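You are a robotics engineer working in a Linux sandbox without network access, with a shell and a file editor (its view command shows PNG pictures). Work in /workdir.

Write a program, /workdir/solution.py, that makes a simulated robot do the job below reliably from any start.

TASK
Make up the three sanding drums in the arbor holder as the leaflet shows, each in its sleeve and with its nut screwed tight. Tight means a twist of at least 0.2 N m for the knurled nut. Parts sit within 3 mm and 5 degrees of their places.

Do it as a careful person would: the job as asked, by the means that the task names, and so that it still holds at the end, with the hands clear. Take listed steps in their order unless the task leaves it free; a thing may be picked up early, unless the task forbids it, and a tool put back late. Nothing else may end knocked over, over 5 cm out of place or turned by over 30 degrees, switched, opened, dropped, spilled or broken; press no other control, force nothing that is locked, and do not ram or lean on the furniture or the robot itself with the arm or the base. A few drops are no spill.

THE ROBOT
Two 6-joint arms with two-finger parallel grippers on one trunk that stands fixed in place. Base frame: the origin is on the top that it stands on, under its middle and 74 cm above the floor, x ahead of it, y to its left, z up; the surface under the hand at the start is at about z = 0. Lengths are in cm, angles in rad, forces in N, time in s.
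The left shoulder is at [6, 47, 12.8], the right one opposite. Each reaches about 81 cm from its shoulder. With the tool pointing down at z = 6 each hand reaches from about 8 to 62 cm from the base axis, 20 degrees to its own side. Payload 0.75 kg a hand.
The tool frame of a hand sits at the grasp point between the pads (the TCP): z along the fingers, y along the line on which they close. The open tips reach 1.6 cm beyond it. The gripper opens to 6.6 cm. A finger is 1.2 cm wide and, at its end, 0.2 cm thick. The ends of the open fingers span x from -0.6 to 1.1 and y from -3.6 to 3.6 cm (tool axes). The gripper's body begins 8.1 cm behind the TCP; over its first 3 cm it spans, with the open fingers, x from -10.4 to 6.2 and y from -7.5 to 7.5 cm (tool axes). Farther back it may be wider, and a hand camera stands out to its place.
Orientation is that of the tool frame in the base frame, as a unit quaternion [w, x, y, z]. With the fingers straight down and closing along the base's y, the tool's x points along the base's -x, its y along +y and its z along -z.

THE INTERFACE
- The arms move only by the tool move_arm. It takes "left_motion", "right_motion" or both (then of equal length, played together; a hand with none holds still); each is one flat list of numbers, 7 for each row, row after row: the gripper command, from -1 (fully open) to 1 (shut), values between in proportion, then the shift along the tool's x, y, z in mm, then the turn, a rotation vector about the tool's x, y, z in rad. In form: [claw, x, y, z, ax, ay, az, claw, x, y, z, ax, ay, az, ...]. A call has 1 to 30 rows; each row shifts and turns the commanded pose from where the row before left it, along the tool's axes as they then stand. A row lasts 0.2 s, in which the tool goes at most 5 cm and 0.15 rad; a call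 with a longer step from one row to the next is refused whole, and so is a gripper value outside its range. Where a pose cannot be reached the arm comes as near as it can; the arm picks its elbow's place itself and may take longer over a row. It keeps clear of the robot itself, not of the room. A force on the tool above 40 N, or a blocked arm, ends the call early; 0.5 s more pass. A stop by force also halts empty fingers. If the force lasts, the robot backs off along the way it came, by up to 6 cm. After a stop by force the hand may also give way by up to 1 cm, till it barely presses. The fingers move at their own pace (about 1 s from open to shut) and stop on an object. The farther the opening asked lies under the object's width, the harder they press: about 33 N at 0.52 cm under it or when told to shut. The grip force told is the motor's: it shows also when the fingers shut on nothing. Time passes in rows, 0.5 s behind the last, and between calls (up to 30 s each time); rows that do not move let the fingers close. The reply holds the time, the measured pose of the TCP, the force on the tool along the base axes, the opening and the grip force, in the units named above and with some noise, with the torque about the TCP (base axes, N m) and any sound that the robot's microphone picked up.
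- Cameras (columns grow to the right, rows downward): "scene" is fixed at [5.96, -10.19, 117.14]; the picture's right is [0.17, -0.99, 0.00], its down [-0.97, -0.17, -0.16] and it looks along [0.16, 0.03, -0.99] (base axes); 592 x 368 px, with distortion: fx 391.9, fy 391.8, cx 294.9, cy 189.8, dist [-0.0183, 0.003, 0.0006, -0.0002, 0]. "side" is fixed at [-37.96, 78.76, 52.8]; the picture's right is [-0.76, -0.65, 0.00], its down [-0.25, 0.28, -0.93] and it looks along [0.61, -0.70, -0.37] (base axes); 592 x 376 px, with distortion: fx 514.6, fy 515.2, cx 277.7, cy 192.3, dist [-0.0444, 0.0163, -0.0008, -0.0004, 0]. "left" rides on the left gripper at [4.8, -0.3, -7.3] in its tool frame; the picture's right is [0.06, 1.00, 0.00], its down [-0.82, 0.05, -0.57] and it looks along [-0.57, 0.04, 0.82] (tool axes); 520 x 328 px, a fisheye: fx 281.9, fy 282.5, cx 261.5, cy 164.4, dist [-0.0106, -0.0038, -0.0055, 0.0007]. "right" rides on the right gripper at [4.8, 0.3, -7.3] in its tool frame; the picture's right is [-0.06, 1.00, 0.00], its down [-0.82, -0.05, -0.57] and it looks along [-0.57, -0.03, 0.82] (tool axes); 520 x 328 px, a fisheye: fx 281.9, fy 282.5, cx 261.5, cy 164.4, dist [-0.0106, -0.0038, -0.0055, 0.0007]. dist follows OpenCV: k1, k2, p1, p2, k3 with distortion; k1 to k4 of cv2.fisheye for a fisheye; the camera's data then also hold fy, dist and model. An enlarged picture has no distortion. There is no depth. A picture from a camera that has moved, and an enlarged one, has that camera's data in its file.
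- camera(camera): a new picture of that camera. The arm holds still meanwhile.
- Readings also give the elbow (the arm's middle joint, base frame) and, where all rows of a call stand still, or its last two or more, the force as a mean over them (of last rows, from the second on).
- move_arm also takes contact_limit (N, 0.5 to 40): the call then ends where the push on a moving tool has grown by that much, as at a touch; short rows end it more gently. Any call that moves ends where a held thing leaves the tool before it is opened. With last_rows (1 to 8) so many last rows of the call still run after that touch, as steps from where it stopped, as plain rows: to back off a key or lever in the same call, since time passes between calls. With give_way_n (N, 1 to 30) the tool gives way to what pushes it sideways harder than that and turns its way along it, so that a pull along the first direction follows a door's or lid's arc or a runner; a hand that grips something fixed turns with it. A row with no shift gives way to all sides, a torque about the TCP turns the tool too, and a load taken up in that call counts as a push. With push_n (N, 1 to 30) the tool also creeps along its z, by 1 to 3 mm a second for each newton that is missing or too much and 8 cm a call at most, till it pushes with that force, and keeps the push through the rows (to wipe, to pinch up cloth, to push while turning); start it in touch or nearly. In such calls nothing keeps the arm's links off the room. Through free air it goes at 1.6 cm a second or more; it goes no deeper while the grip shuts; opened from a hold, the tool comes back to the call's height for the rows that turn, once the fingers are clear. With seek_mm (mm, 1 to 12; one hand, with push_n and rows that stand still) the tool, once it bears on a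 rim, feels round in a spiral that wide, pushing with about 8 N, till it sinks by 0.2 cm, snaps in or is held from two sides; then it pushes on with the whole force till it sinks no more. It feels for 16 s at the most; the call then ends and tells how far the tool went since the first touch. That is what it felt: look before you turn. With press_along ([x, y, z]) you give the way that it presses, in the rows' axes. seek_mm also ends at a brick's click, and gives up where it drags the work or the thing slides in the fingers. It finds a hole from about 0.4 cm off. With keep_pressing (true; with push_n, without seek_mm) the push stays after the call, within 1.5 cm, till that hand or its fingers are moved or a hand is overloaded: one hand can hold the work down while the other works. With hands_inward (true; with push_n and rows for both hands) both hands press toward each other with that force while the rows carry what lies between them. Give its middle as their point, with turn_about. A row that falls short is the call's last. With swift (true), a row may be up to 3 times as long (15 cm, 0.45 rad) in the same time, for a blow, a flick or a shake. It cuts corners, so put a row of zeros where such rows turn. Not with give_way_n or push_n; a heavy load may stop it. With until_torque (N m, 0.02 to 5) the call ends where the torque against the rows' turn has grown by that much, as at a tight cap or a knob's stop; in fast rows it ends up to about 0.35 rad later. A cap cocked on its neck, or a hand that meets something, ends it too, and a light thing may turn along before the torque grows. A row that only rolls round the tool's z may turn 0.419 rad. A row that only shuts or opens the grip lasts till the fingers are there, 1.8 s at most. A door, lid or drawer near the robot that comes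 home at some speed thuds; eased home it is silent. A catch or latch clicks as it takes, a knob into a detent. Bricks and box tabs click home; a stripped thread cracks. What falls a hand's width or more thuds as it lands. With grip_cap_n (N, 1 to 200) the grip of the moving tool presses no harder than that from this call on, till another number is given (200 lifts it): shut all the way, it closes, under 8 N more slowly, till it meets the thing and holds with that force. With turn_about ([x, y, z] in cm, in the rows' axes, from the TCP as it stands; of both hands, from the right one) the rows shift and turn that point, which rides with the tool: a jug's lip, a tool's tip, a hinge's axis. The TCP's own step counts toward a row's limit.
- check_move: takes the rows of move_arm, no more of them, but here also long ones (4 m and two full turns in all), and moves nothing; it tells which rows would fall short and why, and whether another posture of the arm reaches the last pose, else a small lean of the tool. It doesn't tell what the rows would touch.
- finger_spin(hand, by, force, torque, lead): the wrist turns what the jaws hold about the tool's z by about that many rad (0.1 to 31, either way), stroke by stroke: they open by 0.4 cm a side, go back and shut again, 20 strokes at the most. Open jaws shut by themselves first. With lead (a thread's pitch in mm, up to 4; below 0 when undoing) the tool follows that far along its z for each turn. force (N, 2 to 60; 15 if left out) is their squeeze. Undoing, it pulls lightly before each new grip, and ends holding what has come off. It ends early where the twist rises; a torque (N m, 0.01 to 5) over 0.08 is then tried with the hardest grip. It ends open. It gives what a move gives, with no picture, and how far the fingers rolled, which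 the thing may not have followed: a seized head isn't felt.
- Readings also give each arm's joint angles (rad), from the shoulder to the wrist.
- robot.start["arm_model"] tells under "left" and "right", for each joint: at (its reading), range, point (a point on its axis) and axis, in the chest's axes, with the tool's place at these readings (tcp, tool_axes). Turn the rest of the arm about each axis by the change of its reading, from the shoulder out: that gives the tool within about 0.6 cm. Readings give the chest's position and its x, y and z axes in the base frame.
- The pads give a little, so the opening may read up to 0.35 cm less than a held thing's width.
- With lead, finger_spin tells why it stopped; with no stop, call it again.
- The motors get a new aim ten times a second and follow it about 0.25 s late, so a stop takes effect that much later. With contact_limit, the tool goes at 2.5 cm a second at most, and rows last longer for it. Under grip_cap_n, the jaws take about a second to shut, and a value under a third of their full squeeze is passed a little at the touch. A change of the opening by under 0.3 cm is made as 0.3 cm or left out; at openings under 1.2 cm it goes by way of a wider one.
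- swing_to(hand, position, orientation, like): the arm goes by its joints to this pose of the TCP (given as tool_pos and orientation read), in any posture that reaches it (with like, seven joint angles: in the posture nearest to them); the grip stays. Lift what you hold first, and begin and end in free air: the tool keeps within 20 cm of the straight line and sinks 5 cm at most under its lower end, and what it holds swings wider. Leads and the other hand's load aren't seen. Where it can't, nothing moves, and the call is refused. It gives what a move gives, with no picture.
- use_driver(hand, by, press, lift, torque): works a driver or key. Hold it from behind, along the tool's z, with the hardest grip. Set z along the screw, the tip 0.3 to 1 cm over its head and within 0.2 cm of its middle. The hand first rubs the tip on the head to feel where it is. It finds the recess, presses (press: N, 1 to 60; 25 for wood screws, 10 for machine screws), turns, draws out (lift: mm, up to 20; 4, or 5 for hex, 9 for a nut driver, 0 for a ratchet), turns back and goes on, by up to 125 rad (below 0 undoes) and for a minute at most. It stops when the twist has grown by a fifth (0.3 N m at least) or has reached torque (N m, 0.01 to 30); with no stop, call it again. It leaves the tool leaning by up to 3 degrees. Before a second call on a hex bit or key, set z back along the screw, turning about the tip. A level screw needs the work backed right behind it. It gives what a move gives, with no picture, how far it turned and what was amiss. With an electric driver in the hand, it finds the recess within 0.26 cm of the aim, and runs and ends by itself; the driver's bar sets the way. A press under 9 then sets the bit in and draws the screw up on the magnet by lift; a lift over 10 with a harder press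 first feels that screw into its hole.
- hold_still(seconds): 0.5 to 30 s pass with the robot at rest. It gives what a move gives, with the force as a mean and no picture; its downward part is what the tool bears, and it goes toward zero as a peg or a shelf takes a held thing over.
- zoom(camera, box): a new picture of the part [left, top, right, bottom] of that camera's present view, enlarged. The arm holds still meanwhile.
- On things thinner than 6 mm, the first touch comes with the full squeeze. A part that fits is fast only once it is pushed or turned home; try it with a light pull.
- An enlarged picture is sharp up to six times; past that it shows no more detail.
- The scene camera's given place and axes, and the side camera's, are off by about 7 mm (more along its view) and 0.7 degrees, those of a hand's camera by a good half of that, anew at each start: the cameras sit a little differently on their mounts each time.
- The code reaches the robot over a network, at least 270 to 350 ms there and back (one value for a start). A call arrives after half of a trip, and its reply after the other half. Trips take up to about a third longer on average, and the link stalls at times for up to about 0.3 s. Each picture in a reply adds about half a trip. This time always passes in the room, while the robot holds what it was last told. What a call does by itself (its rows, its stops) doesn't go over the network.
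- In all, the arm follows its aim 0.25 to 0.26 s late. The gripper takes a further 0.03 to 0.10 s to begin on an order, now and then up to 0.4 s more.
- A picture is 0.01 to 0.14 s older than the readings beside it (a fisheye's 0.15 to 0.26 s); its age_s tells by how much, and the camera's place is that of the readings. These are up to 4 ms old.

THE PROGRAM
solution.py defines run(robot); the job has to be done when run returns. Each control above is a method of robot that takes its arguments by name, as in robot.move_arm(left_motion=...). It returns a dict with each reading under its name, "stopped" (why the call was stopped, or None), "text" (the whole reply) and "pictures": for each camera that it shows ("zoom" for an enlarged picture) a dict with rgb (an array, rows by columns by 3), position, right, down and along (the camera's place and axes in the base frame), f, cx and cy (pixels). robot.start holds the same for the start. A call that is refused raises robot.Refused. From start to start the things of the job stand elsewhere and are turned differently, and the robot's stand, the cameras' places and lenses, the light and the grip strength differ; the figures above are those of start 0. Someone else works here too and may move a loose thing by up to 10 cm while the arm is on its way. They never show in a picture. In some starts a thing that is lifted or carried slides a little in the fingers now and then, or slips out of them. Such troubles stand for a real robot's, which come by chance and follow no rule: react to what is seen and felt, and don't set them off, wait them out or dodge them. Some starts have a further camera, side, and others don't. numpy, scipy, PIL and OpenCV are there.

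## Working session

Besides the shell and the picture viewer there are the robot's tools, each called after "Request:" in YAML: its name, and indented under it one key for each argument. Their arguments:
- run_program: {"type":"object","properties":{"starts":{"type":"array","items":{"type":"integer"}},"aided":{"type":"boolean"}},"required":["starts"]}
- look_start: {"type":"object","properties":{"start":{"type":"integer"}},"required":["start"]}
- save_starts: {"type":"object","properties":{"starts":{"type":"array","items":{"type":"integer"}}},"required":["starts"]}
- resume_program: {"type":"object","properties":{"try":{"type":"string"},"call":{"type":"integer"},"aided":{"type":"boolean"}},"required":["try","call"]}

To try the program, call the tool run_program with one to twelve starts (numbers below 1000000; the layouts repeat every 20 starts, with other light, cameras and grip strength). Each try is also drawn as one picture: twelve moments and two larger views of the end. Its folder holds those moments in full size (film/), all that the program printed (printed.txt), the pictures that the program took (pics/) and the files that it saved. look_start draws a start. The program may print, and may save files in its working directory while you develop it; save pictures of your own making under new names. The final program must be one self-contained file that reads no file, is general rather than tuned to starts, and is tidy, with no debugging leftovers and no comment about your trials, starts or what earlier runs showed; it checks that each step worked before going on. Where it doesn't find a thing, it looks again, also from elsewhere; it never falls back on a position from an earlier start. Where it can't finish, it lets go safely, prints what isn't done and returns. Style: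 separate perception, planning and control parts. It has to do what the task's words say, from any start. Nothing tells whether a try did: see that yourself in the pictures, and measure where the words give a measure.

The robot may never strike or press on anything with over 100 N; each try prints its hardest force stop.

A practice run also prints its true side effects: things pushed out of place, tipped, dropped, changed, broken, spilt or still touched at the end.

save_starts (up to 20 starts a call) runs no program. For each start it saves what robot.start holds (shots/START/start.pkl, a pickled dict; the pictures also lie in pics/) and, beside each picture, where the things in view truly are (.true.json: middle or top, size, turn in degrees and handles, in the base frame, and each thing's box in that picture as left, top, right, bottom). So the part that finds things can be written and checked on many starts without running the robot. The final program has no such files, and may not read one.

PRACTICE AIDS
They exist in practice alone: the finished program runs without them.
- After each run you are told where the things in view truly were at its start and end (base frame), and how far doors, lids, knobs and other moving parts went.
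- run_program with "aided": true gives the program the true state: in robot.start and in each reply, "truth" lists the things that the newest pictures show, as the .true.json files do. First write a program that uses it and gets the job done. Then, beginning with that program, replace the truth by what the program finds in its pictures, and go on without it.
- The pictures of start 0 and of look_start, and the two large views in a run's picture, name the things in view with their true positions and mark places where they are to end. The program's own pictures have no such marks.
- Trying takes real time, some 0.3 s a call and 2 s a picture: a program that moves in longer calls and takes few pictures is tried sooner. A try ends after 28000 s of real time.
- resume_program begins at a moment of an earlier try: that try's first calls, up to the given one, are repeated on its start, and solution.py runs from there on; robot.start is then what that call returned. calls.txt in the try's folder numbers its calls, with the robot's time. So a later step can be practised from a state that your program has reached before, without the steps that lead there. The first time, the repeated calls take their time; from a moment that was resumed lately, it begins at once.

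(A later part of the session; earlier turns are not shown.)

```bash
cd /workdir && cat src/g_hand.py src/f_plan.py
```

```text
# ======================================================================================
# Control: one arm
# ======================================================================================

def droop(q):
    """How far the command lies from joints that stand at rest under the arm's weight."""
    return np.array([0, -0.017 - 0.017 * q[1], -0.006, 0, -0.004, 0])


def friction(q):
    """How much farther the command must lead each joint to keep it moving."""
    return np.array([0.005, 0.0098 + 0.008 * q[1], 0.009, 0.003, 0.003, 0.006])


def command_for(q, way=0.0):
    """The command that brings the joints to q when they come this way."""
    return q + droop(q) + friction(q) * np.tanh(way / 0.01)


class Hand:
    """Drives one arm.  'q' holds its joints as read, 'aim' as commanded."""

    def __init__(self, robot, side, bench):
        self.robot, self.side, self.bench = robot, side, bench
        self.linkage = Linkage(robot.start, side)
        self.lens = Picture(robot.start['pictures'][side])
        self.note(robot.start)
        mount = self.linkage.tool(self.q).inverse() @ self.lens.given
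        self.calibration = Calibration(self.linkage, mount)
        self.planner = Planner(self.calibration, bench)
        self.aim, self.adrift, self.claw = command_for(self.q), True, -1.0
        self.home = self.planner.folded(0.55 * np.sign(self.linkage.shoulder[1]))
        self.load, self.hold = None, None

    def note(self, reply):
        self.angles = reply[f'{self.side}_joint angles']
        self.q = self.linkage.read(self.angles, reply[f'{self.side}_tool_pos'])
        self.force = np.array(reply[f'{self.side}_contact_force'])
        self.twist = reply[f'{self.side}_wrist_torque'][2]
        self.gap = reply[f'{self.side}_finger_gap']
        self.stopped = bool(reply['stopped']) or 'out of reach' in reply['text']

    @property
    def pose(self):
        return self.calibration.tool(self.q)

    def rows_to(self, start, end, pace):
        """Rows along the straight way between two sets of joint angles."""
        count = 1
        while True:
            poses = [self.linkage.tool(start + (end - start) * k / count) for k in range(count + 1)]
            steps = np.array([a.step_to(b) for a, b in zip(poses, poses[1:])])
            excess = max(np.linalg.norm(steps[:, :3], axis=1).max() / pace,
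                         np.linalg.norm(steps[:, 3:], axis=1).max() / 0.13)
            if excess <= 1:
                return [[self.claw, *(step[:3] * 10), *step[3:]] for step in steps]
            count = max(count + 1, int(count * excess))

    def send(self, rows, **options):
        """Plays rows; False if they were stopped or fell short."""
        for first in range(0, len(rows), 30):
            motion = {f'{self.side}_motion': np.ravel(rows[first:first + 30]).tolist()}
            self.note(self.robot.move_arm(**motion, **options))
            if self.stopped:
                self.aim, self.adrift = command_for(self.q), True
                return False
        return True

    def drive(self, aims, pace=3.5, **options):
        """Commands the joints through the aims, at a pace in cm per row."""
        rows = []
        for aim in aims:
            rows += self.rows_to(self.aim, aim, pace)
            self.aim = aim
        return self.send(rows, **options)

    def anchor(self):
        """Makes sure, in free air, that the robot's commanded pose is the one kept here."""
        tool = self.linkage.tool(self.aim)
        quaternion = np.roll(Rotation.from_matrix(tool.R).as_quat(), 1)
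        try:
            self.note(self.robot.swing_to(hand=self.side, position=tool.p.tolist(),
                                          orientation=quaternion.tolist(), like=list(self.angles)))
            self.adrift = self.stopped
        except self.robot.Refused:
            self.adrift = True

    def fold(self):
        """Draws the hand in from where it starts and swings it out of the way."""
        self.drive([command_for(self.planner.folded(self.q[0])), command_for(self.home)])
        self.anchor()

    def travel_by_joints(self, goal, without=()):
        load = self.load and self.hold.outer(self.load.shape.surface)
        waypoints = self.planner.way(self.q, goal, self.gap, [self.load, *without], load)
        if waypoints is None:
            raise Trouble(f'no clear way for the {self.side} arm')
        if self.adrift:
            self.anchor()
        aims = [command_for(b, 0.7 * (b - a)) for a, b in zip([self.q, *waypoints], waypoints)]
        if not self.drive(aims, 2.5 if self.load else 4.0):
            raise Trouble(f'the {self.side} arm was stopped on its way')

    def travel(self, tool, without=()):
        self.travel_by_joints(self.joints(tool), without)

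    def park(self):
        if np.abs(self.q - self.home).max() > 0.1:
            self.travel_by_joints(self.home)
            self.anchor()

    def joints(self, tool):
        q = self.calibration.joints(tool)
        if q is None:
            raise Trouble(f'a pose is beyond the {self.side} arm')
        return q

    def slack(self, way, share=1.0):
        """The command's lead over the joints at rest, with the friction taken up for a move this way."""
        slack, sign = self.aim - command_for(self.q), np.sign(way)
        lacking = np.maximum(0.0, share * friction(self.q) - sign * slack)
        return slack + sign * lacking * np.clip(np.abs(way) / 0.002 - 0.5, 0, 1)

    def glide(self, end, pace=1.0):
        """Moves straight to a pose, with all joints breaking loose together."""
        start = self.pose
        count = int(np.linalg.norm(end.p - start.p) / 1.5) + 1
        path = [self.q] + [self.joints(start.towards(end, (k + 1) / count)) for k in range(count)]
        slack = self.slack(path[1] - path[0])
        if not self.drive([command_for(q) + slack for q in path], pace):
            raise Trouble(f'the {self.side} arm was stopped')

    def rise(self, height):
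        """Goes straight up by this height, or as far as the arm reaches."""
        for step in np.arange(height, 0, -0.5):
            if self.calibration.joints(self.pose.raised(step + 1.0)) is not None:
                return self.glide(self.pose.raised(step))

    def withdraw(self):
        """Lets go and comes up out of the work."""
        if np.abs(self.q - self.home).max() > 0.1:
            self.relax()
            if self.claw == 1:
                self.set_fingers(self.gap + 1.8)
            self.load = self.hold = None
            self.rise(13.5 - self.pose.p[2])
            self.anchor()

    def nudge(self, way, pace=0.5):
        """Moves the joints by a little."""
        if not self.drive([command_for(self.q + way) + self.slack(way, 0.7)], pace):
            raise Trouble(f'the {self.side} arm was stopped')

    def lean(self, shift):
        """Presses on what the hand holds, by aiming so far beyond where it is."""
        self.nudge(self.joints(self.pose.shifted(shift)) - self.q)

    def roll(self, angle):
        """Turns the last joint alone."""
        count = int(abs(angle) / 0.4) + 1
        self.aim = self.aim + np.eye(6)[5] * angle
        self.send([[self.claw, 0, 0, 0, 0, 0, angle / count]] * count)

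    def relax(self):
        """Takes back the command to where the arm stands."""
        self.drive([command_for(self.q)], 0.5)

    def miss(self, tool, tip):
        """How far a point of the tool is from where a pose would put it."""
        return self.pose.outer(tip) - tool.outer(tip)

    def settle(self, tool, tip, across, along=0.2, rounds=10):
        """Corrects the command until the tip is within these distances, across and along the vertical."""
        for _ in range(rounds):
            miss = self.miss(tool, tip)
            if np.linalg.norm(miss[:2]) < across and abs(miss[2]) < along:
                break
            error = self.joints(tool) - self.q
            self.nudge(error - np.clip(0.3 * error, -0.003, 0.003), 1.0)
        trace('  settle', _, self.miss(tool, tip) * 10)
        if np.linalg.norm(self.miss(tool, tip)) > along + 0.5:
            raise Trouble(f'the {self.side} hand does not get to its place')

    def set_fingers(self, gap):
        self.claw = 1 - 2 * min(gap, FULL_GAP) / FULL_GAP
        self.send([[self.claw, 0, 0, 0, 0, 0, 0]])

    def shut(self, force=200):
        self.claw = 1.0
        self.send([[self.claw, 0, 0, 0, 0, 0, 0]] * 3, grip_cap_n=force)

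    def develop(self, shot, without):
        """A picture of the hand's camera, with its true pose and what blocks its view."""
        picture = Picture(shot)
        picture.joints = self.calibration.joints_of(picture)
        picture.tool = self.calibration.tool(picture.joints)
        picture.pose = self.calibration.camera(picture.joints)
        picture.screens = [(Hull(finger_points(self.gap, side, FINGER[:4])), picture.tool) for side in (-1, 1)]
        for part in self.bench.parts:
            pose = picture.tool @ self.hold if part is self.load else part.pose
            if pose and part not in without and np.linalg.norm(pose.p - picture.pose.p) < 40:
                picture.screens.append((part.shape, pose))
        return picture

    def glance(self, without=()):
        return self.develop(self.robot.camera(camera=self.side)['pictures'][self.side], without)

    def look(self, points, margin, without=()):
        """An enlarged picture of some points and a margin (cm) round them."""
        self.lens.pose = self.calibration.camera(self.q)
        box = self.lens.box_round(points, margin * self.lens.scale_at(points).max())
        return self.develop(self.robot.zoom(camera=self.side, box=box)['pictures']['zoom'], without)

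    def look_at(self, part, margin, pose=None):
        return self.look((pose or part.pose).outer(part.shape.surface), margin, [part])

    def look_round(self, place, reach, height):
        """An enlarged picture of the table within reach of a place, and up to a height over it."""
        return self.look(place + block_points((-reach, -reach, -place[2]), (reach, reach, height), 8), 1.0)

    def sight_holder(self):
        """Improves the calibration by one more view of the holder."""
        picture, holder = self.glance(), self.bench.holder
        spread = self.calibration.spread_of(picture.joints, holder) + np.diag([0.03] * 3 + [0.002] * 3) ** 2
        doubt = math.sqrt(np.trace(spread[:3, :3]) + 100 * np.trace(spread[3:, 3:]))
        reaches = [r for r in (3, 2, 1.2, 0.7, 0.4, 0.2) if r < 3 * doubt] + [0.15, 0.05, 0.05]
        fit = fit_shape([picture], HOLDER, holder, spread, reaches)
        trace('  holder', doubt, holder.step_to(fit.pose) * [10, 10, 10, 57, 57, 57], fit.found, fit.expected)
        draw('holder', picture, [(HOLDER, fit.pose)])
        if fit.found > 40 and fit.support > 0.5:
            self.calibration.add_view(picture.joints, holder, fit)

    def calibrate(self):
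        """Views the holder from the postures about which least is known."""
        views = self.planner.calibration_views()

        def doubt(q):
            spread = self.calibration.spread_of(q, self.bench.holder)
            return np.linalg.slogdet(spread + np.diag([0.02] * 3 + [0.001] * 3) ** 2)[1]

        while views and len(self.calibration.views) < 10:
            order = [doubt(q) for q in views] if self.calibration.views else [0]
            view = views.pop(int(np.argmax(order)))
            if self.planner.way(self.q, view, self.gap):
                self.travel_by_joints(view)
                self.sight_holder()
        trace('calibration', self.side, self.calibration.values[:3], np.degrees(self.calibration.values[3:12]), self.calibration.values[12:15], 'sd', np.sqrt(np.diag(self.calibration.covariance))[12:15] * 10)
        if len(self.calibration.views) < 6:
            raise Trouble(f'the {self.side} camera does not make out the holder')
# ======================================================================================
# Planning: grasps and ways
# ======================================================================================

@dataclass(frozen=True)
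class Grip:
    """A way to hold a part."""
    height: float       # of the grasp point over the part's foot
    pad: tuple          # the grasp point in the tool frame
    pitch: float        # of the tool while the part is upright
    dislike: float = 0.0
    roll: float = 0.0   # about the axis of a lying part, away from what is beside it
    play: float = 0.9   # the room between the part and each open finger

    def tool(self, stance, yaw):
        """The tool's pose that holds a part which has this pose."""
        axes = hand_down(self.roll, self.pitch)
        return turned_to(stance, yaw) @ Pose(UP * self.height - axes @ self.pad, axes)

    def opening(self, part):
        return min(FULL_GAP, grasp_width(part) + 2 * self.play)

    def headroom(self, shape, stance):
        """How far the part's top is over the grasp point."""
        return stance.outer(shape.surface)[:, 2].max() - stance.outer(UP * self.height)[2]


def grasp_width(part):
    return 2 * float(np.interp(0.6 * part.shape.height, part.shape.heights, part.shape.radii))


def ranked_grips(height, pad, pitches, lean=0.0, dislike=0.0, play=0.9):
    return tuple(Grip(height + lean * abs(math.sin(pitch)), pad, pitch, dislike + 0.25 * rank, play=play)
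                 for rank, pitch in enumerate(pitches))


def barrel_grips(height):
    """Grips for a drum or a sleeve: round its upper half, or by its rim where there is little room."""
    return (ranked_grips(height, (0.28, 0, 0.5), (0.2, 0.35, 0.05, 0.5, 0.65, -0.15))
            + ranked_grips(4.3, (0.28, 0, 1.0), (0.05, 0.2, -0.15, 0.4, -0.35), dislike=1.5))


def turning_grips(shape):
    """Grips with the fingertips, at all pitches, for a part that has to be turned over."""
    return [Grip(shape.height / 2, (0.28, 0, 1.3), float(pitch)) for pitch in span(math.pi, math.pi / 60)[1:]]


def cramped_grips(shape):
    """Narrow grips, all along and round a fallen part, for one that lies close to something."""
    shares = (0.4, 0.55, 0.7, 0.85) if shape is ARBOR else (0.3, 0.5, 0.7)
    return [Grip(share * shape.height, (0.28, 0, 1.35), float(pitch), abs(roll), float(roll), 0.4)
            for share in shares for pitch in span(math.pi, math.pi / 10)[1:] for roll in span(0.6, 0.2)]


UPRIGHT_GRIPS = {
    'arbor': ranked_grips(5.9, (0.28, 0, 0.5), (0.35, 0.5, 0.2, 0.65), play=1.0),
    'drum': barrel_grips(3.4),
    'sleeve': barrel_grips(3.2),
    'nut': ranked_grips(0.3, (0.25, 0, 1.6), (0.0, 0.2, 0.4, 0.6, -0.2, -0.4, 0.8, -0.6), 0.55, play=0.8),
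}
SCREWING_GRIP = UPRIGHT_GRIPS['nut'][0]
GRIP_FORCES = {'arbor': 40, 'drum': 10, 'sleeve': 6, 'nut': 20}
YAW_OFFSETS = sorted(span(2.6, 0.26), key=abs)
GRIPPER_BODY = np.concatenate([block_points(*block) for block in GRIPPER_BLOCKS])
FINE_FINGER = np.array([[np.interp(-z, -FINGER[:, 0], column) for column in FINGER.T]
                        for z in np.linspace(FINGER[0, 0], FINGER[-1, 0], 12)])


class Planner:
    """Finds poses and ways for one arm that keep clear of what is on the bench."""

    def __init__(self, calibration, bench):
        self.calibration, self.linkage, self.bench = calibration, calibration.linkage, bench
        self.base = flat_pose(*self.linkage.shoulder[:2])

    def bearing(self, point):
        return math.atan2(point[1] - self.base.p[1], point[0] - self.base.p[0])

    def joints(self, tool):
        """The joints for a tool pose, or None if it needs an awkward posture."""
        q = self.calibration.joints(tool)
        if q is None:
            return None
        low, high = self.linkage.limits.T
        handy = 0.45 < q[2] < 2.75 and abs(q[3]) < 1.3 and q[4] > 0.4 and q[1] > -0.95
        return q if handy and np.all((q > low + 0.1) & (q < high - 0.1)) else None

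    def room(self, tool, gap, without=(), load=None):
        """The least distance of the hand and its load from anything, beyond a safety margin.

        Within the margin it is the share of the margin that is used up, down to -1 at a touch.
        """
        fingers = np.concatenate([finger_points(gap, side, FINE_FINGER) for side in (-1, 1)])
        local = np.concatenate([fingers, GRIPPER_BODY] + ([] if load is None else [load]))
        margins = np.interp(-local[:, 2], (0, 8), (0.3, 1.2))
        points = tool.outer(local)
        spare = points[:, 2] + 0.22 - margins
        spare = np.maximum(spare, 5 * spare)
        for shape, pose in self.bench.solids(without) + [(ARM_BASE, self.base)]:
            if shape.distance(pose.inner(tool.p)) < 30:
                spare = np.minimum(spare, shape.distance(pose.inner(points)) - margins)
        return np.where(spare < 0, spare / margins, spare).min()

    def cost(self, tool, rise, gap, without):
        """How awkward it is to come straight down to a pose from this far above; None if it can't be."""
        if tool.R[2, 2] > -0.45:
            return None
        postures = [self.joints(tool.raised(height)) for height in (0, rise)]
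        if any(q is None for q in postures):
            return None
        room = min(self.room(tool.raised(height), gap, without) for height in np.linspace(0, rise, 3))
        if room < -0.55:
            return None
        stretch = max(0.0, 0.9 - postures[1][2]) + max(0.0, postures[0][2] - 2.4)
        return 1.5 * max(0.0, 1.0 - room) + 8 * max(0.0, -room) + 1.5 * stretch + 0.5 * abs(postures[0][3])

    def yaw_offsets(self, stance):
        """The turns from the arm's bearing at which a part can be held; across its axis, if it lies."""
        x, y, z = stance.R[:, 2]
        heading = math.atan2(y, x) - self.bearing(stance.p)
        return YAW_OFFSETS if abs(z) > 0.7 else sorted((wrap(heading), wrap(heading + math.pi)), key=abs)

    def approaches(self, part, stance, grip, rise, without, leeway=0.0):
        """The (cost, yaw) at which the part can be held at a pose, the best first.

        With a leeway, the hand must be free to turn so far to either side.
        """
        found, stance = [], stance.raised(max(0.0, -stance.outer(part.shape.surface)[:, 2].min()))
        for offset in self.yaw_offsets(stance):
            if found and 0.3 * abs(offset) > min(found)[0] + 0.3:
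                break
            yaw = self.bearing(stance.p) + offset
            costs = [self.cost(grip.tool(stance, yaw + turn), rise, grip.opening(part), without)
                     for turn in {-leeway, 0.0, leeway}]
            if None not in costs:
                found.append((np.mean(costs) + 0.3 * abs(offset), yaw))
        return sorted(found)

    def pickups(self, part, grip, stance):
        return self.approaches(part, stance, grip, grip.headroom(part.shape, stance) + 3.0, [part])

    def placings(self, part, grip, berth):
        if not berth.size:
            return self.pickups(part, replace(grip, roll=0.0), berth.pose)
        if part.kind == 'nut' and grip is not SCREWING_GRIP:
            return []
        return self.approaches(part, berth.pose, grip, berth.depth + 1.2,
                               [part, *self.bench.stack(berth.size).values()], 0.55 if part.kind == 'arbor' else 0.0)

    def lifted(self, q, height):
        """The joints with the tool at least so high, drawn in as far as that needs."""
        tool = self.calibration.tool(q)
        inward = -rot_z(self.bearing(tool.p))[:, 0]
        for back in range(0, 16, 2):
            raised = self.joints(tool.raised(max(0.0, height - tool.p[2])).shifted(inward * back))
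            if raised is not None:
                return raised
        return q

    def folded(self, bearing, reach=27):
        """The joints with the hand high and drawn in, fingers down, at a bearing from the shoulder."""
        place = self.linkage.shoulder + rot_z(bearing) @ (reach, 0, 12)
        return self.linkage.joints(Pose(place, hand_down(bearing)))

    def way(self, start, goal, gap, without=(), load=None):
        """Joint waypoints from start to goal: the lowest way that keeps a good distance, or None."""
        def room(q):
            return self.room(self.calibration.tool(q), gap, without, load)

        def shortfall(waypoints):
            """How much closer to things the way comes than it should; without end if it is unsafe."""
            worst, least = 0.0, math.inf
            for a, b in zip([start, *waypoints], waypoints):
                for q in np.linspace(a, b, int(np.abs((b - a) * (50, 50, 45, 22, 22, 10)).max() / 1.5) + 2):
                    place, spare = self.calibration.tool(q).p, room(q)
                    wanted = min(2.0, *(r - 0.3 + 0.2 * np.linalg.norm(place - p) for p, r in ends))
                    worst, least = max(worst, wanted - spare), min(least, spare)
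            return worst if least > min(-0.3, *(r - 0.4 for _, r in ends)) else math.inf

        ends = [(self.calibration.tool(q).p, room(q)) for q in (start, goal)]
        levels = (16, 19, 22) if self.bench.missing() else (10, 13, 16, 19, 22)
        ways = [[self.lifted(start, z), self.lifted(goal, z), goal] for z in levels]
        detours = [[self.folded(start[0]), self.folded(goal[0])]]
        detours += [[self.folded((start[0] + goal[0]) / 2 + turn, reach)]
                    for turn in (0, 0.3, -0.3, 0.6, -0.6) for reach in (27, 36, 45)]
        ways += [[self.lifted(start, z), *detour, self.lifted(goal, z), goal] for z in (20, 14) for detour in detours]
        shortfalls = []
        for waypoints in ways:
            shortfalls.append(shortfall(waypoints))
            if shortfalls[-1] <= 0:
                break
        trace('   way', len(shortfalls), min(shortfalls))
        return ways[int(np.argmin(shortfalls))] if min(shortfalls) < math.inf else None

    def viewpoint(self, target, yaw, pitch, distance):
        """The tool's pose that has the target in the clear part of its camera's view."""
        axes = hand_down(yaw, pitch)
        return Pose(target - axes @ (self.calibration.mount.p + distance * np.array([-0.34, 0, 0.94])), axes)

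    def lookouts(self, target, count):
        """Postures that show a place from well above: the steepest first, then from sides far apart."""
        views, chosen = [], []
        for offset, pitch, distance in itertools.product(span(1.4, 0.35), (-0.3, 0.0, 0.3), (22, 26)):
            tool = self.viewpoint(target, self.bearing(target) + offset, pitch, distance)
            q, eye = self.joints(tool), tool.outer(self.calibration.mount.p)
            if q is not None and self.room(tool, FULL_GAP) > 2.5:
                hidden = self.bench.clearance(np.linspace(target, eye, 30)[3:]).min() < 0.5
                views.append((unit(eye - target), 0.05 * abs(offset) + 0.5 * hidden, q))

        def merit(view):
            sight, flaw, _ = view
            return min((np.linalg.norm(sight - other[0]) for other in chosen), default=sight[2]) - flaw

        while views and len(chosen) < count:
            chosen.append(max(views, key=merit))
        return [q for _, _, q in chosen]

    def calibration_views(self):
        """Postures that show the holder from many sides, the plainest first."""
        views = []
        for offset, pitch, y, distance in itertools.product((0, 0.6, -0.6, 1.3, -1.3), (0.2, -0.15, 0.55),
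                                                            (0, 6, -6), (26, 21)):
            target = self.bench.holder.outer((0, y, HOLDER_TOP))
            tool = self.viewpoint(target, self.bearing(target) + offset, pitch, distance)
            q = self.joints(tool)
            if q is not None and self.room(tool, FULL_GAP) > 3.0:
                views.append(q)
        return views


@dataclass
class Errand:
    """One carry of a part by one arm to a berth, where the hand will have a yaw."""
    cost: float
    side: str
    part: Part
    grip: Grip
    berth: Berth
    yaw: float


def cheapest(errands):
    return min(filter(None, errands), key=lambda errand: errand.cost, default=None)


def takings(planners, part, stance, grips):
    """The (cost, side, grip) with which the part can be taken from a pose; dearer where that went wrong."""
    ways = []
    for side, grip in itertools.product(planners, grips):
        pickups = planners[side].pickups(part, grip, stance)
        if pickups:
            ways.append((pickups[0][0] + grip.dislike + 0.6 * part.mishaps.count((side, grip)), side, grip))
    return ways


def errand_to(planners, part, ways, berth):
    """The best carry to a berth that begins in one of these ways, or None."""
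    errands = []
    for cost, side, grip in ways:
        placings = planners[side].placings(part, grip, berth)
        if placings:
            errands.append(Errand(cost + placings[0][0], side, part, grip, berth, placings[0][1]))
    return cheapest(errands)


def free_spots(bench, part):
    """Places between the arms where a part can stand well apart from all else, the roomiest first."""
    spots = np.array([(x, y, 0.0) for x in range(10, 50, 3) for y in range(-30, 31, 3)])
    room = bench.clearance(spots + UP, [part])
    merit = np.minimum(room, 8) - 0.15 * np.abs(spots[:, 1]) - 0.1 * spots[:, 0]
    return [spots[k] for k in np.argsort(-merit) if room[k] > part.shape.radius + 2.5]


def relay(planners, part, ways, berths, onward):
    """A carry to one of the berths, from which onward() knows the next carry; or None."""
    errands = []
    for berth in berths if ways else ():
        errand = errand_to(planners, part, ways, berth)
        sequel = errand and onward(berth.pose)
        if sequel:
            errands.append(replace(errand, cost=errand.cost + sequel.cost + 2.5))
        if len(errands) >= 4:
            break
    return cheapest(errands)


def fitting_errand(planners, bench, part, size):
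    """The next carry of an upright part towards its seat: straight there, or first to a handier spot."""
    grips, berth = UPRIGHT_GRIPS[part.kind], bench.berth(part.kind, size)

    def direct(stance):
        return errand_to(planners, part, takings(planners, part, stance, grips), berth)

    errand = direct(part.pose)
    if part.kind == 'arbor' or (errand and errand.cost < 3.0):
        return errand
    spots = [Berth(Pose(spot)) for spot in free_spots(bench, part)]
    return cheapest((errand, relay(planners, part, takings(planners, part, part.pose, grips), spots, direct)))


def righting_errand(planners, bench, part):
    """The next carry of a fallen part: to stand it up, or first to lay it where that can be done."""
    grips, spots = turning_grips(part.shape), free_spots(bench, part)[:60:4]
    upright = bench.free_slots(part) if part.kind == 'arbor' else [Berth(Pose(spot)) for spot in spots]
    lying = [Berth(flat_pose(*spot, k * math.pi / 4) @ part.shape.lying()) for spot in spots for k in range(8)]

    def stand_up(stance):
        ways = takings(planners, part, stance, grips)
        return cheapest(errand_to(planners, part, ways, berth) for berth in upright)

    def lay_down(stance):
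        return relay(planners, part, takings(planners, part, stance, grips), lying, stand_up)

    def bring_out(stance):
        ways = sorted(takings(planners, part, stance, cramped_grips(part.shape)), key=lambda way: way[0])[:30]
        inverted = [Berth(Pose(spot) @ part.shape.resting(math.pi)) for spot in spots if part.kind != 'arbor']
        return cheapest(errand_to(planners, part, ways, berth) for berth in lying[:16] + inverted[:2])

    return stand_up(part.pose) or lay_down(part.pose) or bring_out(part.pose)


def choose_errand(planners, bench, kind):
    """The next carry of this kind of part: the easiest for the set that is hardest to serve; fallen parts last."""
    loose = [part for part in bench.parts if part.kind == kind and not part.fitted]
    options = [cheapest(fitting_errand(planners, bench, part, size)
                        for part in loose if part.size in ('', size) and not part.fallen)
               for size in bench.lacking(kind)]
    errand = (max(filter(None, options), key=lambda errand: (bool(errand.berth.size), errand.cost), default=None)
              or cheapest(righting_errand(planners, bench, part) for part in loose if part.fallen))
    if errand is None:
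        raise Impasse(f'the arms have no way to take the {loose[0]}')
    return errand


def search_order(bench, places):
    """Places to look at, 2 cm over the table: the nearest to where a part was lost first, none twice."""
    lost = np.array([place for part in bench.missing() for place in part.last_places] or [bench.mast.p])
    targets = []
    for place in sorted(places, key=lambda place: np.linalg.norm((lost - place)[:, :2], axis=1).min()):
        target = np.array([*place[:2], 2.0])
        if (bench.furniture[LEAFLET].inner(target)[0] < 4
                and all(np.linalg.norm(target - other) > 2 for other in targets)):
            targets.append(target)
    return targets


def likely_places(bench, changes):
    """Where the missing parts will be: where the table has changed, where they last were, or in a berth."""
    last = [place for part in bench.missing() for place in part.last_places]
    berths = [berth.pose.p for part in bench.missing() if part.last_places for berth in bench.berths(part)]
    return search_order(bench, changes)[:5] + search_order(bench, last + berths)


def all_places(bench):
    return search_order(bench, [np.array([x, y, 0.0]) for x in range(2, 60, 11) for y in range(-48, 49, 12)])
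```

```bash
cd /workdir && cat src/a_base.py src/d_arm.py; python3 dev/calls.py 034_start53 right 945 968 | cut -c1-260 | head -40
```

```text
"""Makes up three sanding drums in the arbor holder: arbors, drums, sleeves, nuts.

Lengths are in cm and angles in rad.  The world frame is the base frame as the scene camera
sees it; each arm is calibrated against the holder, which is screwed to the table.
"""
import itertools
import math
from contextlib import suppress
from dataclasses import dataclass, field, replace

import cv2
import numpy as np
from scipy.optimize import least_squares
from scipy.spatial import ConvexHull
from scipy.spatial.transform import Rotation

# ======================================================================================
# Geometry
# ======================================================================================

UP = np.array([0.0, 0.0, 1.0])
SIDES = ('left', 'right')


def rot_x(angle):
    c, s = math.cos(angle), math.sin(angle)
    return np.array([[1, 0, 0], [0, c, -s], [0, s, c]])


def rot_y(angle):
    c, s = math.cos(angle), math.sin(angle)
    return np.array([[c, 0, s], [0, 1, 0], [-s, 0, c]])


def rot_z(angle):
    c, s = math.cos(angle), math.sin(angle)
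    return np.array([[c, -s, 0], [s, c, 0], [0, 0, 1]])


def from_rotvec(vector):
    return cv2.Rodrigues(np.array(vector, float))[0]


def to_rotvec(matrix):
    return Rotation.from_matrix(matrix).as_rotvec()


def unit(vectors):
    return vectors / (np.linalg.norm(vectors, axis=-1, keepdims=True) + 1e-12)


def wrap(angle, period=2 * math.pi):
    return (angle + period / 2) % period - period / 2


def span(half_width, step):
    """Evenly spaced values from -half_width to half_width, zero among them."""
    count = int(round(half_width / step))
    return np.arange(-count, count + 1) * step


class Pose:
    """A rigid transform: position p and axes R."""

    def __init__(self, p=(0, 0, 0), R=None):
        self.p = np.array(p, float)
        self.R = np.eye(3) if R is None else R

    def __matmul__(self, other):
        return Pose(self.p + self.R @ other.p, self.R @ other.R)

    def inverse(self):
        return Pose(-self.p @ self.R, self.R.T)

    def outer(self, points):
        """Points of this frame, given in the parent frame."""
        return np.asarray(points, float) @ self.R.T + self.p

    def inner(self, points):
        """Points of the parent frame, given in this frame."""
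        return (np.asarray(points, float) - self.p) @ self.R

    def shifted(self, shift):
        return Pose(self.p + shift, self.R)

    def raised(self, height):
        return self.shifted(UP * height)

    def nudged(self, step):
        """Moved by a shift and a rotation vector, both along its own axes."""
        return self @ Pose(step[:3], from_rotvec(step[3:]))

    def step_to(self, other):
        """The nudge that leads to another pose."""
        return np.r_[self.inner(other.p), to_rotvec(self.R.T @ other.R)]

    def towards(self, other, share):
        return self.nudged(self.step_to(other) * share)

    @property
    def yaw(self):
        return math.atan2(-self.R[0, 1], self.R[1, 1])

    @property
    def tilt(self):
        return math.acos(min(1.0, max(-1.0, self.R[2, 2])))


class Trouble(Exception):
    """A step did not work out."""


class Impasse(Exception):
    """The job can't go on."""


def flat_pose(x, y, z=0.0, yaw=0.0):
    return Pose((x, y, z), rot_z(yaw))


def turned_to(pose, yaw):
    """The same place and axis, turned about that axis till its y lies as that of a level frame at this yaw."""
    axis = pose.R[:, 2]
    x = unit(np.cross(rot_z(yaw)[:, 1], axis))
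    return Pose(pose.p, np.array([x, np.cross(axis, x), axis]).T)


def hand_down(yaw, pitch=0.0):
    """Tool axes with the fingers down; a pitch leans the fingers away from the camera's side."""
    return rot_z(yaw) @ np.diag([-1.0, 1.0, -1.0]) @ rot_y(-pitch)


# ======================================================================================
# Perception: where an arm and its camera truly are
# ======================================================================================

class Linkage:
    """The kinematics of one arm as its motors read it, with six joint angles."""

    MOVING = [0, 1, 3, 4, 5, 6]
    FLANGE = np.array([[0.0, 0, 1], [0, 1, 0], [-1, 0, 0]])

    def __init__(self, start, side):
        model = start['arm_model'][side]
        points, axes = np.array(model['point']), np.array(model['axis'])
        at = np.array(model['at'])[self.MOVING]
        mirror = np.sign(axes[0, 2])
        self.signs = np.array([mirror, 1, 1, mirror, 1, mirror])
        self.limits = np.sort(np.array(model['range'])[self.MOVING] * self.signs[:, None], axis=1)
        self.shoulder = points[1] + np.array(start['chest position'])
        self.upper_arm = (points[3] - points[1]) @ (rot_z(at[0] * mirror) @ rot_y(at[1]))
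        self.forearm = np.linalg.norm(points[5] - points[3])
        self.hand = np.linalg.norm(np.array(model['tcp']) - points[5])
        self.upper_length = np.linalg.norm(self.upper_arm)
        self.crank = math.atan2(self.upper_arm[0], self.upper_arm[2])

    def elbow(self, q):
        return self.shoulder + rot_z(q[0]) @ rot_y(q[1]) @ self.upper_arm

    def tool(self, q):
        forearm = rot_z(q[0]) @ rot_y(q[1] + q[2] - math.pi / 2)
        axes = forearm @ rot_x(q[3]) @ rot_y(q[4]) @ rot_x(q[5]) @ self.FLANGE
        return Pose(self.elbow(q) + forearm[:, 0] * self.forearm + axes[:, 2] * self.hand, axes)

    def joints(self, tool):
        """The elbow-up joint angles of a tool pose, or None out of reach."""
        wrist = tool.p - tool.R[:, 2] * self.hand - self.shoulder
        out, far, upper = math.hypot(wrist[0], wrist[1]), np.linalg.norm(wrist), self.upper_length
        if not 5 < far < upper + self.forearm:
            return None
        lean = (math.atan2(out, wrist[2])
                - math.acos((upper ** 2 + far ** 2 - self.forearm ** 2) / (2 * upper * far)))
        waist, lift = math.atan2(wrist[1], wrist[0]), lean - self.crank
        bend = math.atan2(out - upper * math.sin(lean), wrist[2] - upper * math.cos(lean)) - lift
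        m = (rot_z(waist) @ rot_y(lift + bend - math.pi / 2)).T @ tool.R @ self.FLANGE.T
        return np.array([waist, lift, bend, math.atan2(m[1, 0], -m[2, 0]),
                         math.acos(min(1.0, max(-1.0, m[0, 0]))), math.atan2(m[0, 1], m[0, 2])])

    def jacobian(self, q, point=(0, 0, 0)):
        """How a point that rides with the tool moves with each joint."""
        here = self.tool(q).outer(point)
        return np.array([self.tool(q + k * 1e-5).outer(point) - here for k in np.eye(6)]).T * 1e5

    def read(self, angles, position):
        """Joint angles from a reading, sharpened by the more finely read tool position."""
        q = np.array(angles)[self.MOVING] * self.signs
        slope = self.jacobian(q)
        return q + slope.T @ np.linalg.solve(slope @ slope.T + 150 * np.eye(3),
                                             np.array(position) - self.tool(q).p)


class Calibration:
    """The true poses of a tool and its camera, from the joint readings.

    The unknowns are the pose of the arm's foot, the joints' zero errors, the sag of the links
    and the seat of the camera.  They are fitted to all views of the holder so far.
    """

    FOOT, ZEROS, SEAT, SAG = slice(0, 6), slice(6, 12), slice(12, 18), slice(18, 21)
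    SPREAD = np.r_[2.0, 2.0, 0.5, 0.005, 0.005, 0.03, 0.001, 0.02, 0.02, 0.06, 0.06, 0.06,
                   0.5, 0.5, 0.5, 0.008, 0.008, 0.008, 0.01, 0.01, 0.01]
    SCATTER = np.diag(np.r_[[0.012] * 3, [0.0005] * 3] ** 2)

    def __init__(self, linkage, mount):
        self.linkage, self.mount = linkage, mount
        self.values = np.zeros(len(self.SPREAD))
        self.covariance = np.diag(self.SPREAD ** 2)
        self.views = []

    def joint_errors(self, q, values):
        upper, fore = math.sin(q[1] + self.linkage.crank), math.sin(q[1] + q[2])
        hand = math.sin(q[1] + q[2] + q[4])
        sag = values[self.SAG]
        return values[self.ZEROS] + [0, sag[0] * (upper - 0.5), sag[1] * (fore - 1), 0, sag[2] * hand, 0]

    def foot(self, values):
        shoulder = Pose(self.linkage.shoulder)
        return shoulder.nudged(values[self.FOOT]) @ shoulder.inverse()

    def tool(self, q, values=None):
        values = self.values if values is None else values
        return self.foot(values) @ self.linkage.tool(q + self.joint_errors(q, values))

    def seat(self, values=None):
        """The camera's pose in the tool frame."""
        return self.mount.nudged((self.values if values is None else values)[self.SEAT])

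    def camera(self, q, values=None):
        return self.tool(q, values) @ self.seat(values)

    def joints(self, tool):
        """The readings at which the tool truly has this pose, or None out of reach."""
        true = self.linkage.joints(self.foot(self.values).inverse() @ tool)
        if true is None:
            return None
        return true - self.joint_errors(true - self.values[self.ZEROS], self.values)

    def joints_of(self, picture):
        return self.linkage.joints(picture.given @ self.mount.inverse())

    def spread_of(self, q, thing):
        """The covariance of where a thing that stands at a known pose seems to be."""
        seen = self.camera(q).inverse() @ thing
        slope = np.array([thing.step_to(self.camera(q, self.values + k * 1e-5) @ seen)
                          for k in np.eye(len(self.values))]).T * 1e5
        return slope @ self.covariance @ slope.T

    def add_view(self, q, holder, fit):
        """Takes in a fit of the holder, made with the camera's pose as known so far."""
        information = fit.information + 0.01 * np.eye(6)
        seen = self.camera(q).inverse() @ fit.pose
        lever = self.lever(seen)
        covariance = np.linalg.inv(information) + lever @ self.SCATTER @ lever.T
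        variances, directions = np.linalg.eigh(covariance)
        whiten = (directions / np.sqrt(np.maximum(variances, 1e-9))).T
        self.views.append((q, seen, holder, whiten, np.linalg.solve(information, fit.gradient)))
        self.refit()

    @staticmethod
    def lever(seen):
        """How a nudge of the camera shows as a nudge of a thing that it sees."""
        return np.array([seen.step_to(Pose().nudged(k * 1e-5) @ seen) for k in np.eye(6)]).T * 1e5

    def misses(self, values):
        each = [whiten @ (seen.step_to(self.camera(q, values).inverse() @ holder) + offset)
                for q, seen, holder, whiten, offset in self.views]
        return np.concatenate([*each, values / self.SPREAD])

    def refit(self):
        result = least_squares(self.misses, self.values, x_scale=self.SPREAD, loss='soft_l1',
                               f_scale=3.0, max_nfev=5)
        self.values = result.x
        self.covariance = np.linalg.inv(result.jac.T @ result.jac + np.diag(0.1 / self.SPREAD ** 2))


945 move 1533.3 1 [-1.24 -0.99 1.27 0 -0.01 -0] p [19.39 -37.34 5.41] q [0.674 -0.461 2.632 -0.049 0.983 2.454] F [1.5 -0.7 2.1] T [0.01 0.09 0.02] 4.21 0.1 
946 zoom
947 move 1535.9 7 [0.49 0.05 32.12 0 0.01 0.01] p [19.37 -37.32 3.72] q [0.674 -0.417 2.672 -0.051 0.89 2.454] F [-0.5 1.1 1.1] T [-0.02 0.06 -0.01] 4.21 0.1 
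948 move 1537.0 1 [0 0 0 0 0 0] p [19.38 -37.34 3.67] q [0.674 -0.414 2.672 -0.051 0.887 2.457] F [0.8 -0.1 0.8] T [-0.01 -0.02 0.07] 4.21 0.0 
949 move 1540.9 15 [-1.88 6.2 -101.46 -0.01 0 0.02] p [19.29 -37.57 13.07] q [0.674 -0.613 2.445 -0.047 1.326 2.454] F [-0.4 0.5 -2.4] T [0.02 -0.06 -0.03] 4.21 0.0 
950 swin 1542.0 1 [0 0 0 0 0 0] p [19.39 -37.49 13.54] q [0.674 -0.625 2.435 -0.047 1.332 2.445] F [0.5 0.8 -2.1] T [0.02 -0.05 -0.01] 4.21 0.2 
951 move 1546.3 3 [-1.93 -5.2 61.11 0.02 -0.02 -0.01] p [19.32 -37.52 8.06] q [0.67 -0.538 2.58 -0.045 1.108 2.445] F [-0.2 0.3 1.7] T [-0.03 0.02 0.01] 4.21 0.1 
952 move 1547.4 1 [0 0 0 0 0 0] p [19.3 -37.5 7.93] q [0.67 -0.534 2.581 -0.045 1.105 2.445] F [-0.3 1.4 1.4] T [-0.07 0.04 -0.01] 4.21 0.0 
953 zoom
954 move 1549.6 3 [1.93 0.51 23.78 -0 0 0] p [19.46 -37.37 5.76] q [0.667 -0.469 2.625 -0.045 0.997 2.445] F [0.4 0.7 1.5] T [0.01 0.01 0] 4.21 0.0 
955 zoom
956 move 1552.4 7 [0.5 -1.99 35.2 0 0 -0] p [19.43 -37.35 3.55] q [0.667 -0.412 2.676 -0.047 0.878 2.45] F [0.1 1.6 2] T [0 0.06 -0.02] 4.21 0.1 
957 move 1553.5 1 [0 0 0 0 0 0] p [19.41 -37.38 3.49] q [0.667 -0.41 2.677 -0.047 0.876 2.45] F [0.6 1.1 1.7] T [-0.02 0.06 -0.03] 4.21 0.0 
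958 move 1557.5 15 [-1.83 6.03 -103.17 -0.01 0 0.02] p [19.38 -37.71 13.16] q [0.665 -0.614 2.443 -0.049 1.328 2.452] F [0.2 -0.9 -1.9] T [0.01 -0.03 0.01] 4.21 0.0 
959 swin 1558.6 1 [0 0 0 0 0 0] p [19.47 -37.61 13.5] q [0.665 -0.623 2.436 -0.049 1.332 2.452] F [-0.7 1 -1.7] T [0 -0.03 -0.06] 4.21 0.1 
960 move 1563.0 3 [-1.5 -5.29 61.22 0.02 -0.02 -0.01] p [19.42 -37.56 8.05] q [0.665 -0.538 2.58 -0.047 1.105 2.447] F [0 -0.3 2.4] T [0.01 0.05 0.01] 4.21 0.1 
961 move 1564.1 1 [0 0 0 0 0 0] p [19.39 -37.57 7.97] q [0.665 -0.532 2.58 -0.047 1.103 2.447] F [0.1 0.1 1.8] T [-0.02 0.04 -0.04] 4.21 0.1 
962 zoom
963 move 1566.3 3 [2.44 -0.53 24.09 -0 0 -0] p [19.54 -37.38 5.72] q [0.665 -0.476 2.63 -0.047 0.986 2.454] F [1.7 -1.5 2.3] T [0 0.06 0.1] 4.21 0.1 
964 move 1567.5 1 [-0.77 -1.04 1.56 0.01 -0.01 -0] p [19.46 -37.4 5.43] q [0.668 -0.463 2.632 -0.047 0.983 2.454] F [1.6 -0.4 2] T [0.01 0.02 -0.05] 4.21 0.1 
965 zoom
966 move 1570.2 7 [1.64 -1.82 33 -0 0.01 -0.01] p [19.52 -37.3 3.6] q [0.668 -0.408 2.672 -0.049 0.881 2.452] F [-0.7 -0.4 2.1] T [0 0.04 0.05] 4.21 0.0 
967 move 1571.4 1 [0 0 0 0 0 0] p [19.51 -37.31 3.59] q [0.668 -0.408 2.672 -0.049 0.881 2.452] F [1.2 -0.5 2.6] T [-0.02 0.07 0.04] 4.21 0.0 
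968 move 1575.4 15 [-1.83 6.22 -102.7 -0.01 0 0.02] p [19.23 -37.67 13.09] q [0.672 -0.614 2.445 -0.049 1.33 2.447] F [0.1 0.4 -2.8] T [0.09 -0.04 -0.05] 4.21 0.0 
```

```bash
cd /workdir && cat dev/calls.py | head -40; cat dev/harness.py | head -90; ls runs | tail -14; ls runs/034_start53 | head
```

```text
"""calls.py run side first last: the readings of some calls"""
import sys,pickle,glob,numpy as np
np.set_printoptions(precision=3,suppress=True,linewidth=220)
d=sorted(glob.glob('/workdir/runs/'+sys.argv[1]))[-1]; side=sys.argv[2]; start,log=pickle.load(open(d+'/log.pkl','rb'))
for c in range(int(sys.argv[3]),int(sys.argv[4])+1):
    n,_,kw,r=log[c-1]
    if side+'_tool_pos' not in r: print(c,n); continue
    m=np.reshape(kw.get(side+'_motion',[0]*7),(-1,7))
    f=lambda v:'['+' '.join('%g'%round(x,3) for x in v)+']'
    print(c,n[:4],'%.1f'%r['clock'],len(m),f(np.round(m[:,1:].sum(0),2)),'p',f(r[side+'_tool_pos']),'q',f(np.delete(r[side+'_joint angles'],2)),'F',f(r[side+'_contact_force']),'T',f(r[side+'_wrist_torque']),r[side+'_finger_gap'],r[side+'_grip_force'],(r['stopped'] or '')[:40])
# ---- dev harness ----
import pickle as _pickle, traceback as _tb, time as _time
from PIL import Image as _Image
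np.set_printoptions(precision=2,suppress=True,linewidth=190)
class _Dev: out=None; log=[]; robot=None; clock=0; truth={}; n=0; views=[]
def _fmt(a):
    if isinstance(a,(float,np.floating)): return '%.3f'%a
    if isinstance(a,Pose): return '<%s tilt %.1f yaw %.0f>'%(a.p,math.degrees(min(a.tilt,math.pi-a.tilt)),math.degrees(a.yaw))
    return str(a)
def trace(*a):
    print('[%d %.0fs]'%(len(_Dev.log),_Dev.clock),*map(_fmt,a),file=_Dev.out,flush=True)
def draw(name,pic,items):
    if globals().get('RESUME') and len(_Dev.log)<RESUME[1]: return
    im=np.clip(pic.colours,0,255).astype(np.uint8)
    for shape,pose in items:
        o=visible_outline(pic,shape,pose)
        if not len(o.cue): continue
        e,n,f=match_edges(pic,pose,o,2); px=pic.project(pose.outer(o.points)); f&=np.linalg.norm(e-px,axis=1)<1.0
        for p,k in zip(px,f):
            x,y=np.round(p).astype(int); im[y:y+2,x:x+2]=(0,255,0) if k else (255,0,0)
    _Dev.n+=1; tp=lambda P:(P.p.copy(),P.R.copy())
    call,cam=_Dev.lastpic
    _Dev.views.append(dict(name=name,call=call,cam=cam,pose=tp(pic.pose),tool=tp(pic.tool) if hasattr(pic,'tool') else None,items=[(s.__dict__.get('height'),s.__dict__.get('radius'),tp(p)) for s,p in items],gaps=dict(_Dev.gaps)))
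    _Image.fromarray(im).save('v%03d_%03d_%s.jpg'%(len(_Dev.log),_Dev.n,name.replace(' ','_')),quality=90)
class _Logged:
    def __init__(s,robot):
        _Logged.last=s; s._r=robot; s.start=robot.start; s.Refused=robot.Refused; s._old=[]
        if globals().get('RESUME'):
            import glob
            d,n=RESUME; d='/workdir/runs/'+d; s.start,log=_pickle.load(open(d+'/log.pkl','rb')); s._old=log[:n]
            fs=sorted((f for f in glob.glob(d+'/pics/*.png') if not f.split('/')[-1].startswith('000_')),key=lambda f:int(f.split('/')[-1].split('_')[0]))
            fresh=[p for e in log for p in e[3].get('pictures',{}).values() if 'file' not in p]
            for p,f in zip(fresh,fs[len(fs)-len(fresh):]): p['file']=f
    def _answer(s,name,kw):
        k=len(_Dev.log)
        if k>=len(s._old): return getattr(s._r,name)(**kw)
        assert s._old[k][0]==name,('replay differs at',k,name,s._old[k][0])
        r=dict(s._old[k][3])
        if 'refused' in r: raise s.Refused(r['refused'])
        r['pictures']={c:dict(p,rgb=np.array(_Image.open(p['file']).convert('RGB'))) for c,p in r.get('pictures',{}).items()}
        return r
    def __getattr__(s,name):
        def call(**kw):
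            try: r=s._answer(name,kw)
            except s.Refused as e:
                trace('REFUSED',name,e); _Dev.log.append((name,None,kw,{'refused':str(e)})); raise
            slim=dict(r); slim['pictures']={k:{a:b for a,b in p.items() if a!='rgb'} for k,p in r.get('pictures',{}).items()}
            _Dev.log.append((name,None,kw,slim)); _Dev.clock=r.get('clock',_Dev.clock)
            if r.get('pictures'): _Dev.lastpic=(len(_Dev.log),list(r['pictures'])[0]); _Dev.lastcam=kw.get('camera')
            if 'left_finger_gap' in r: _Dev.gaps={h:r[h+'_finger_gap'] for h in SIDES}
            if r.get('truth'): _Dev.truth=r['truth']
            if r.get('stopped'): trace('STOPPED',name,r['stopped'][:200])
            return r
        return call
_run=run
def run(robot):
    _Dev.out=open('out.txt','w'); _Dev.log=[]; t=_time.time()
    logged=_Logged(robot)
    try: _run(logged)
    except Exception: trace(_tb.format_exc()); print(_tb.format_exc()[-120:])
    finally:
        trace('END real',_time.time()-t,'cpu',_time.process_time()); _pickle.dump((logged.start,_Dev.log),open('log.pkl','wb')); _pickle.dump(_Dev.views,open('views.pkl','wb'))
033_start8
033_start9
034_start19
034_start51
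034_start52
034_start53
034_start54
034_start55
034_start56
034_start57
034_start58
034_start60
034_start61
034_start62
calls.txt
film
film.png
log.pkl
out.txt
pics
printed.txt
solution.py
v006_001_block.jpg
v007_002_block.jpg
```

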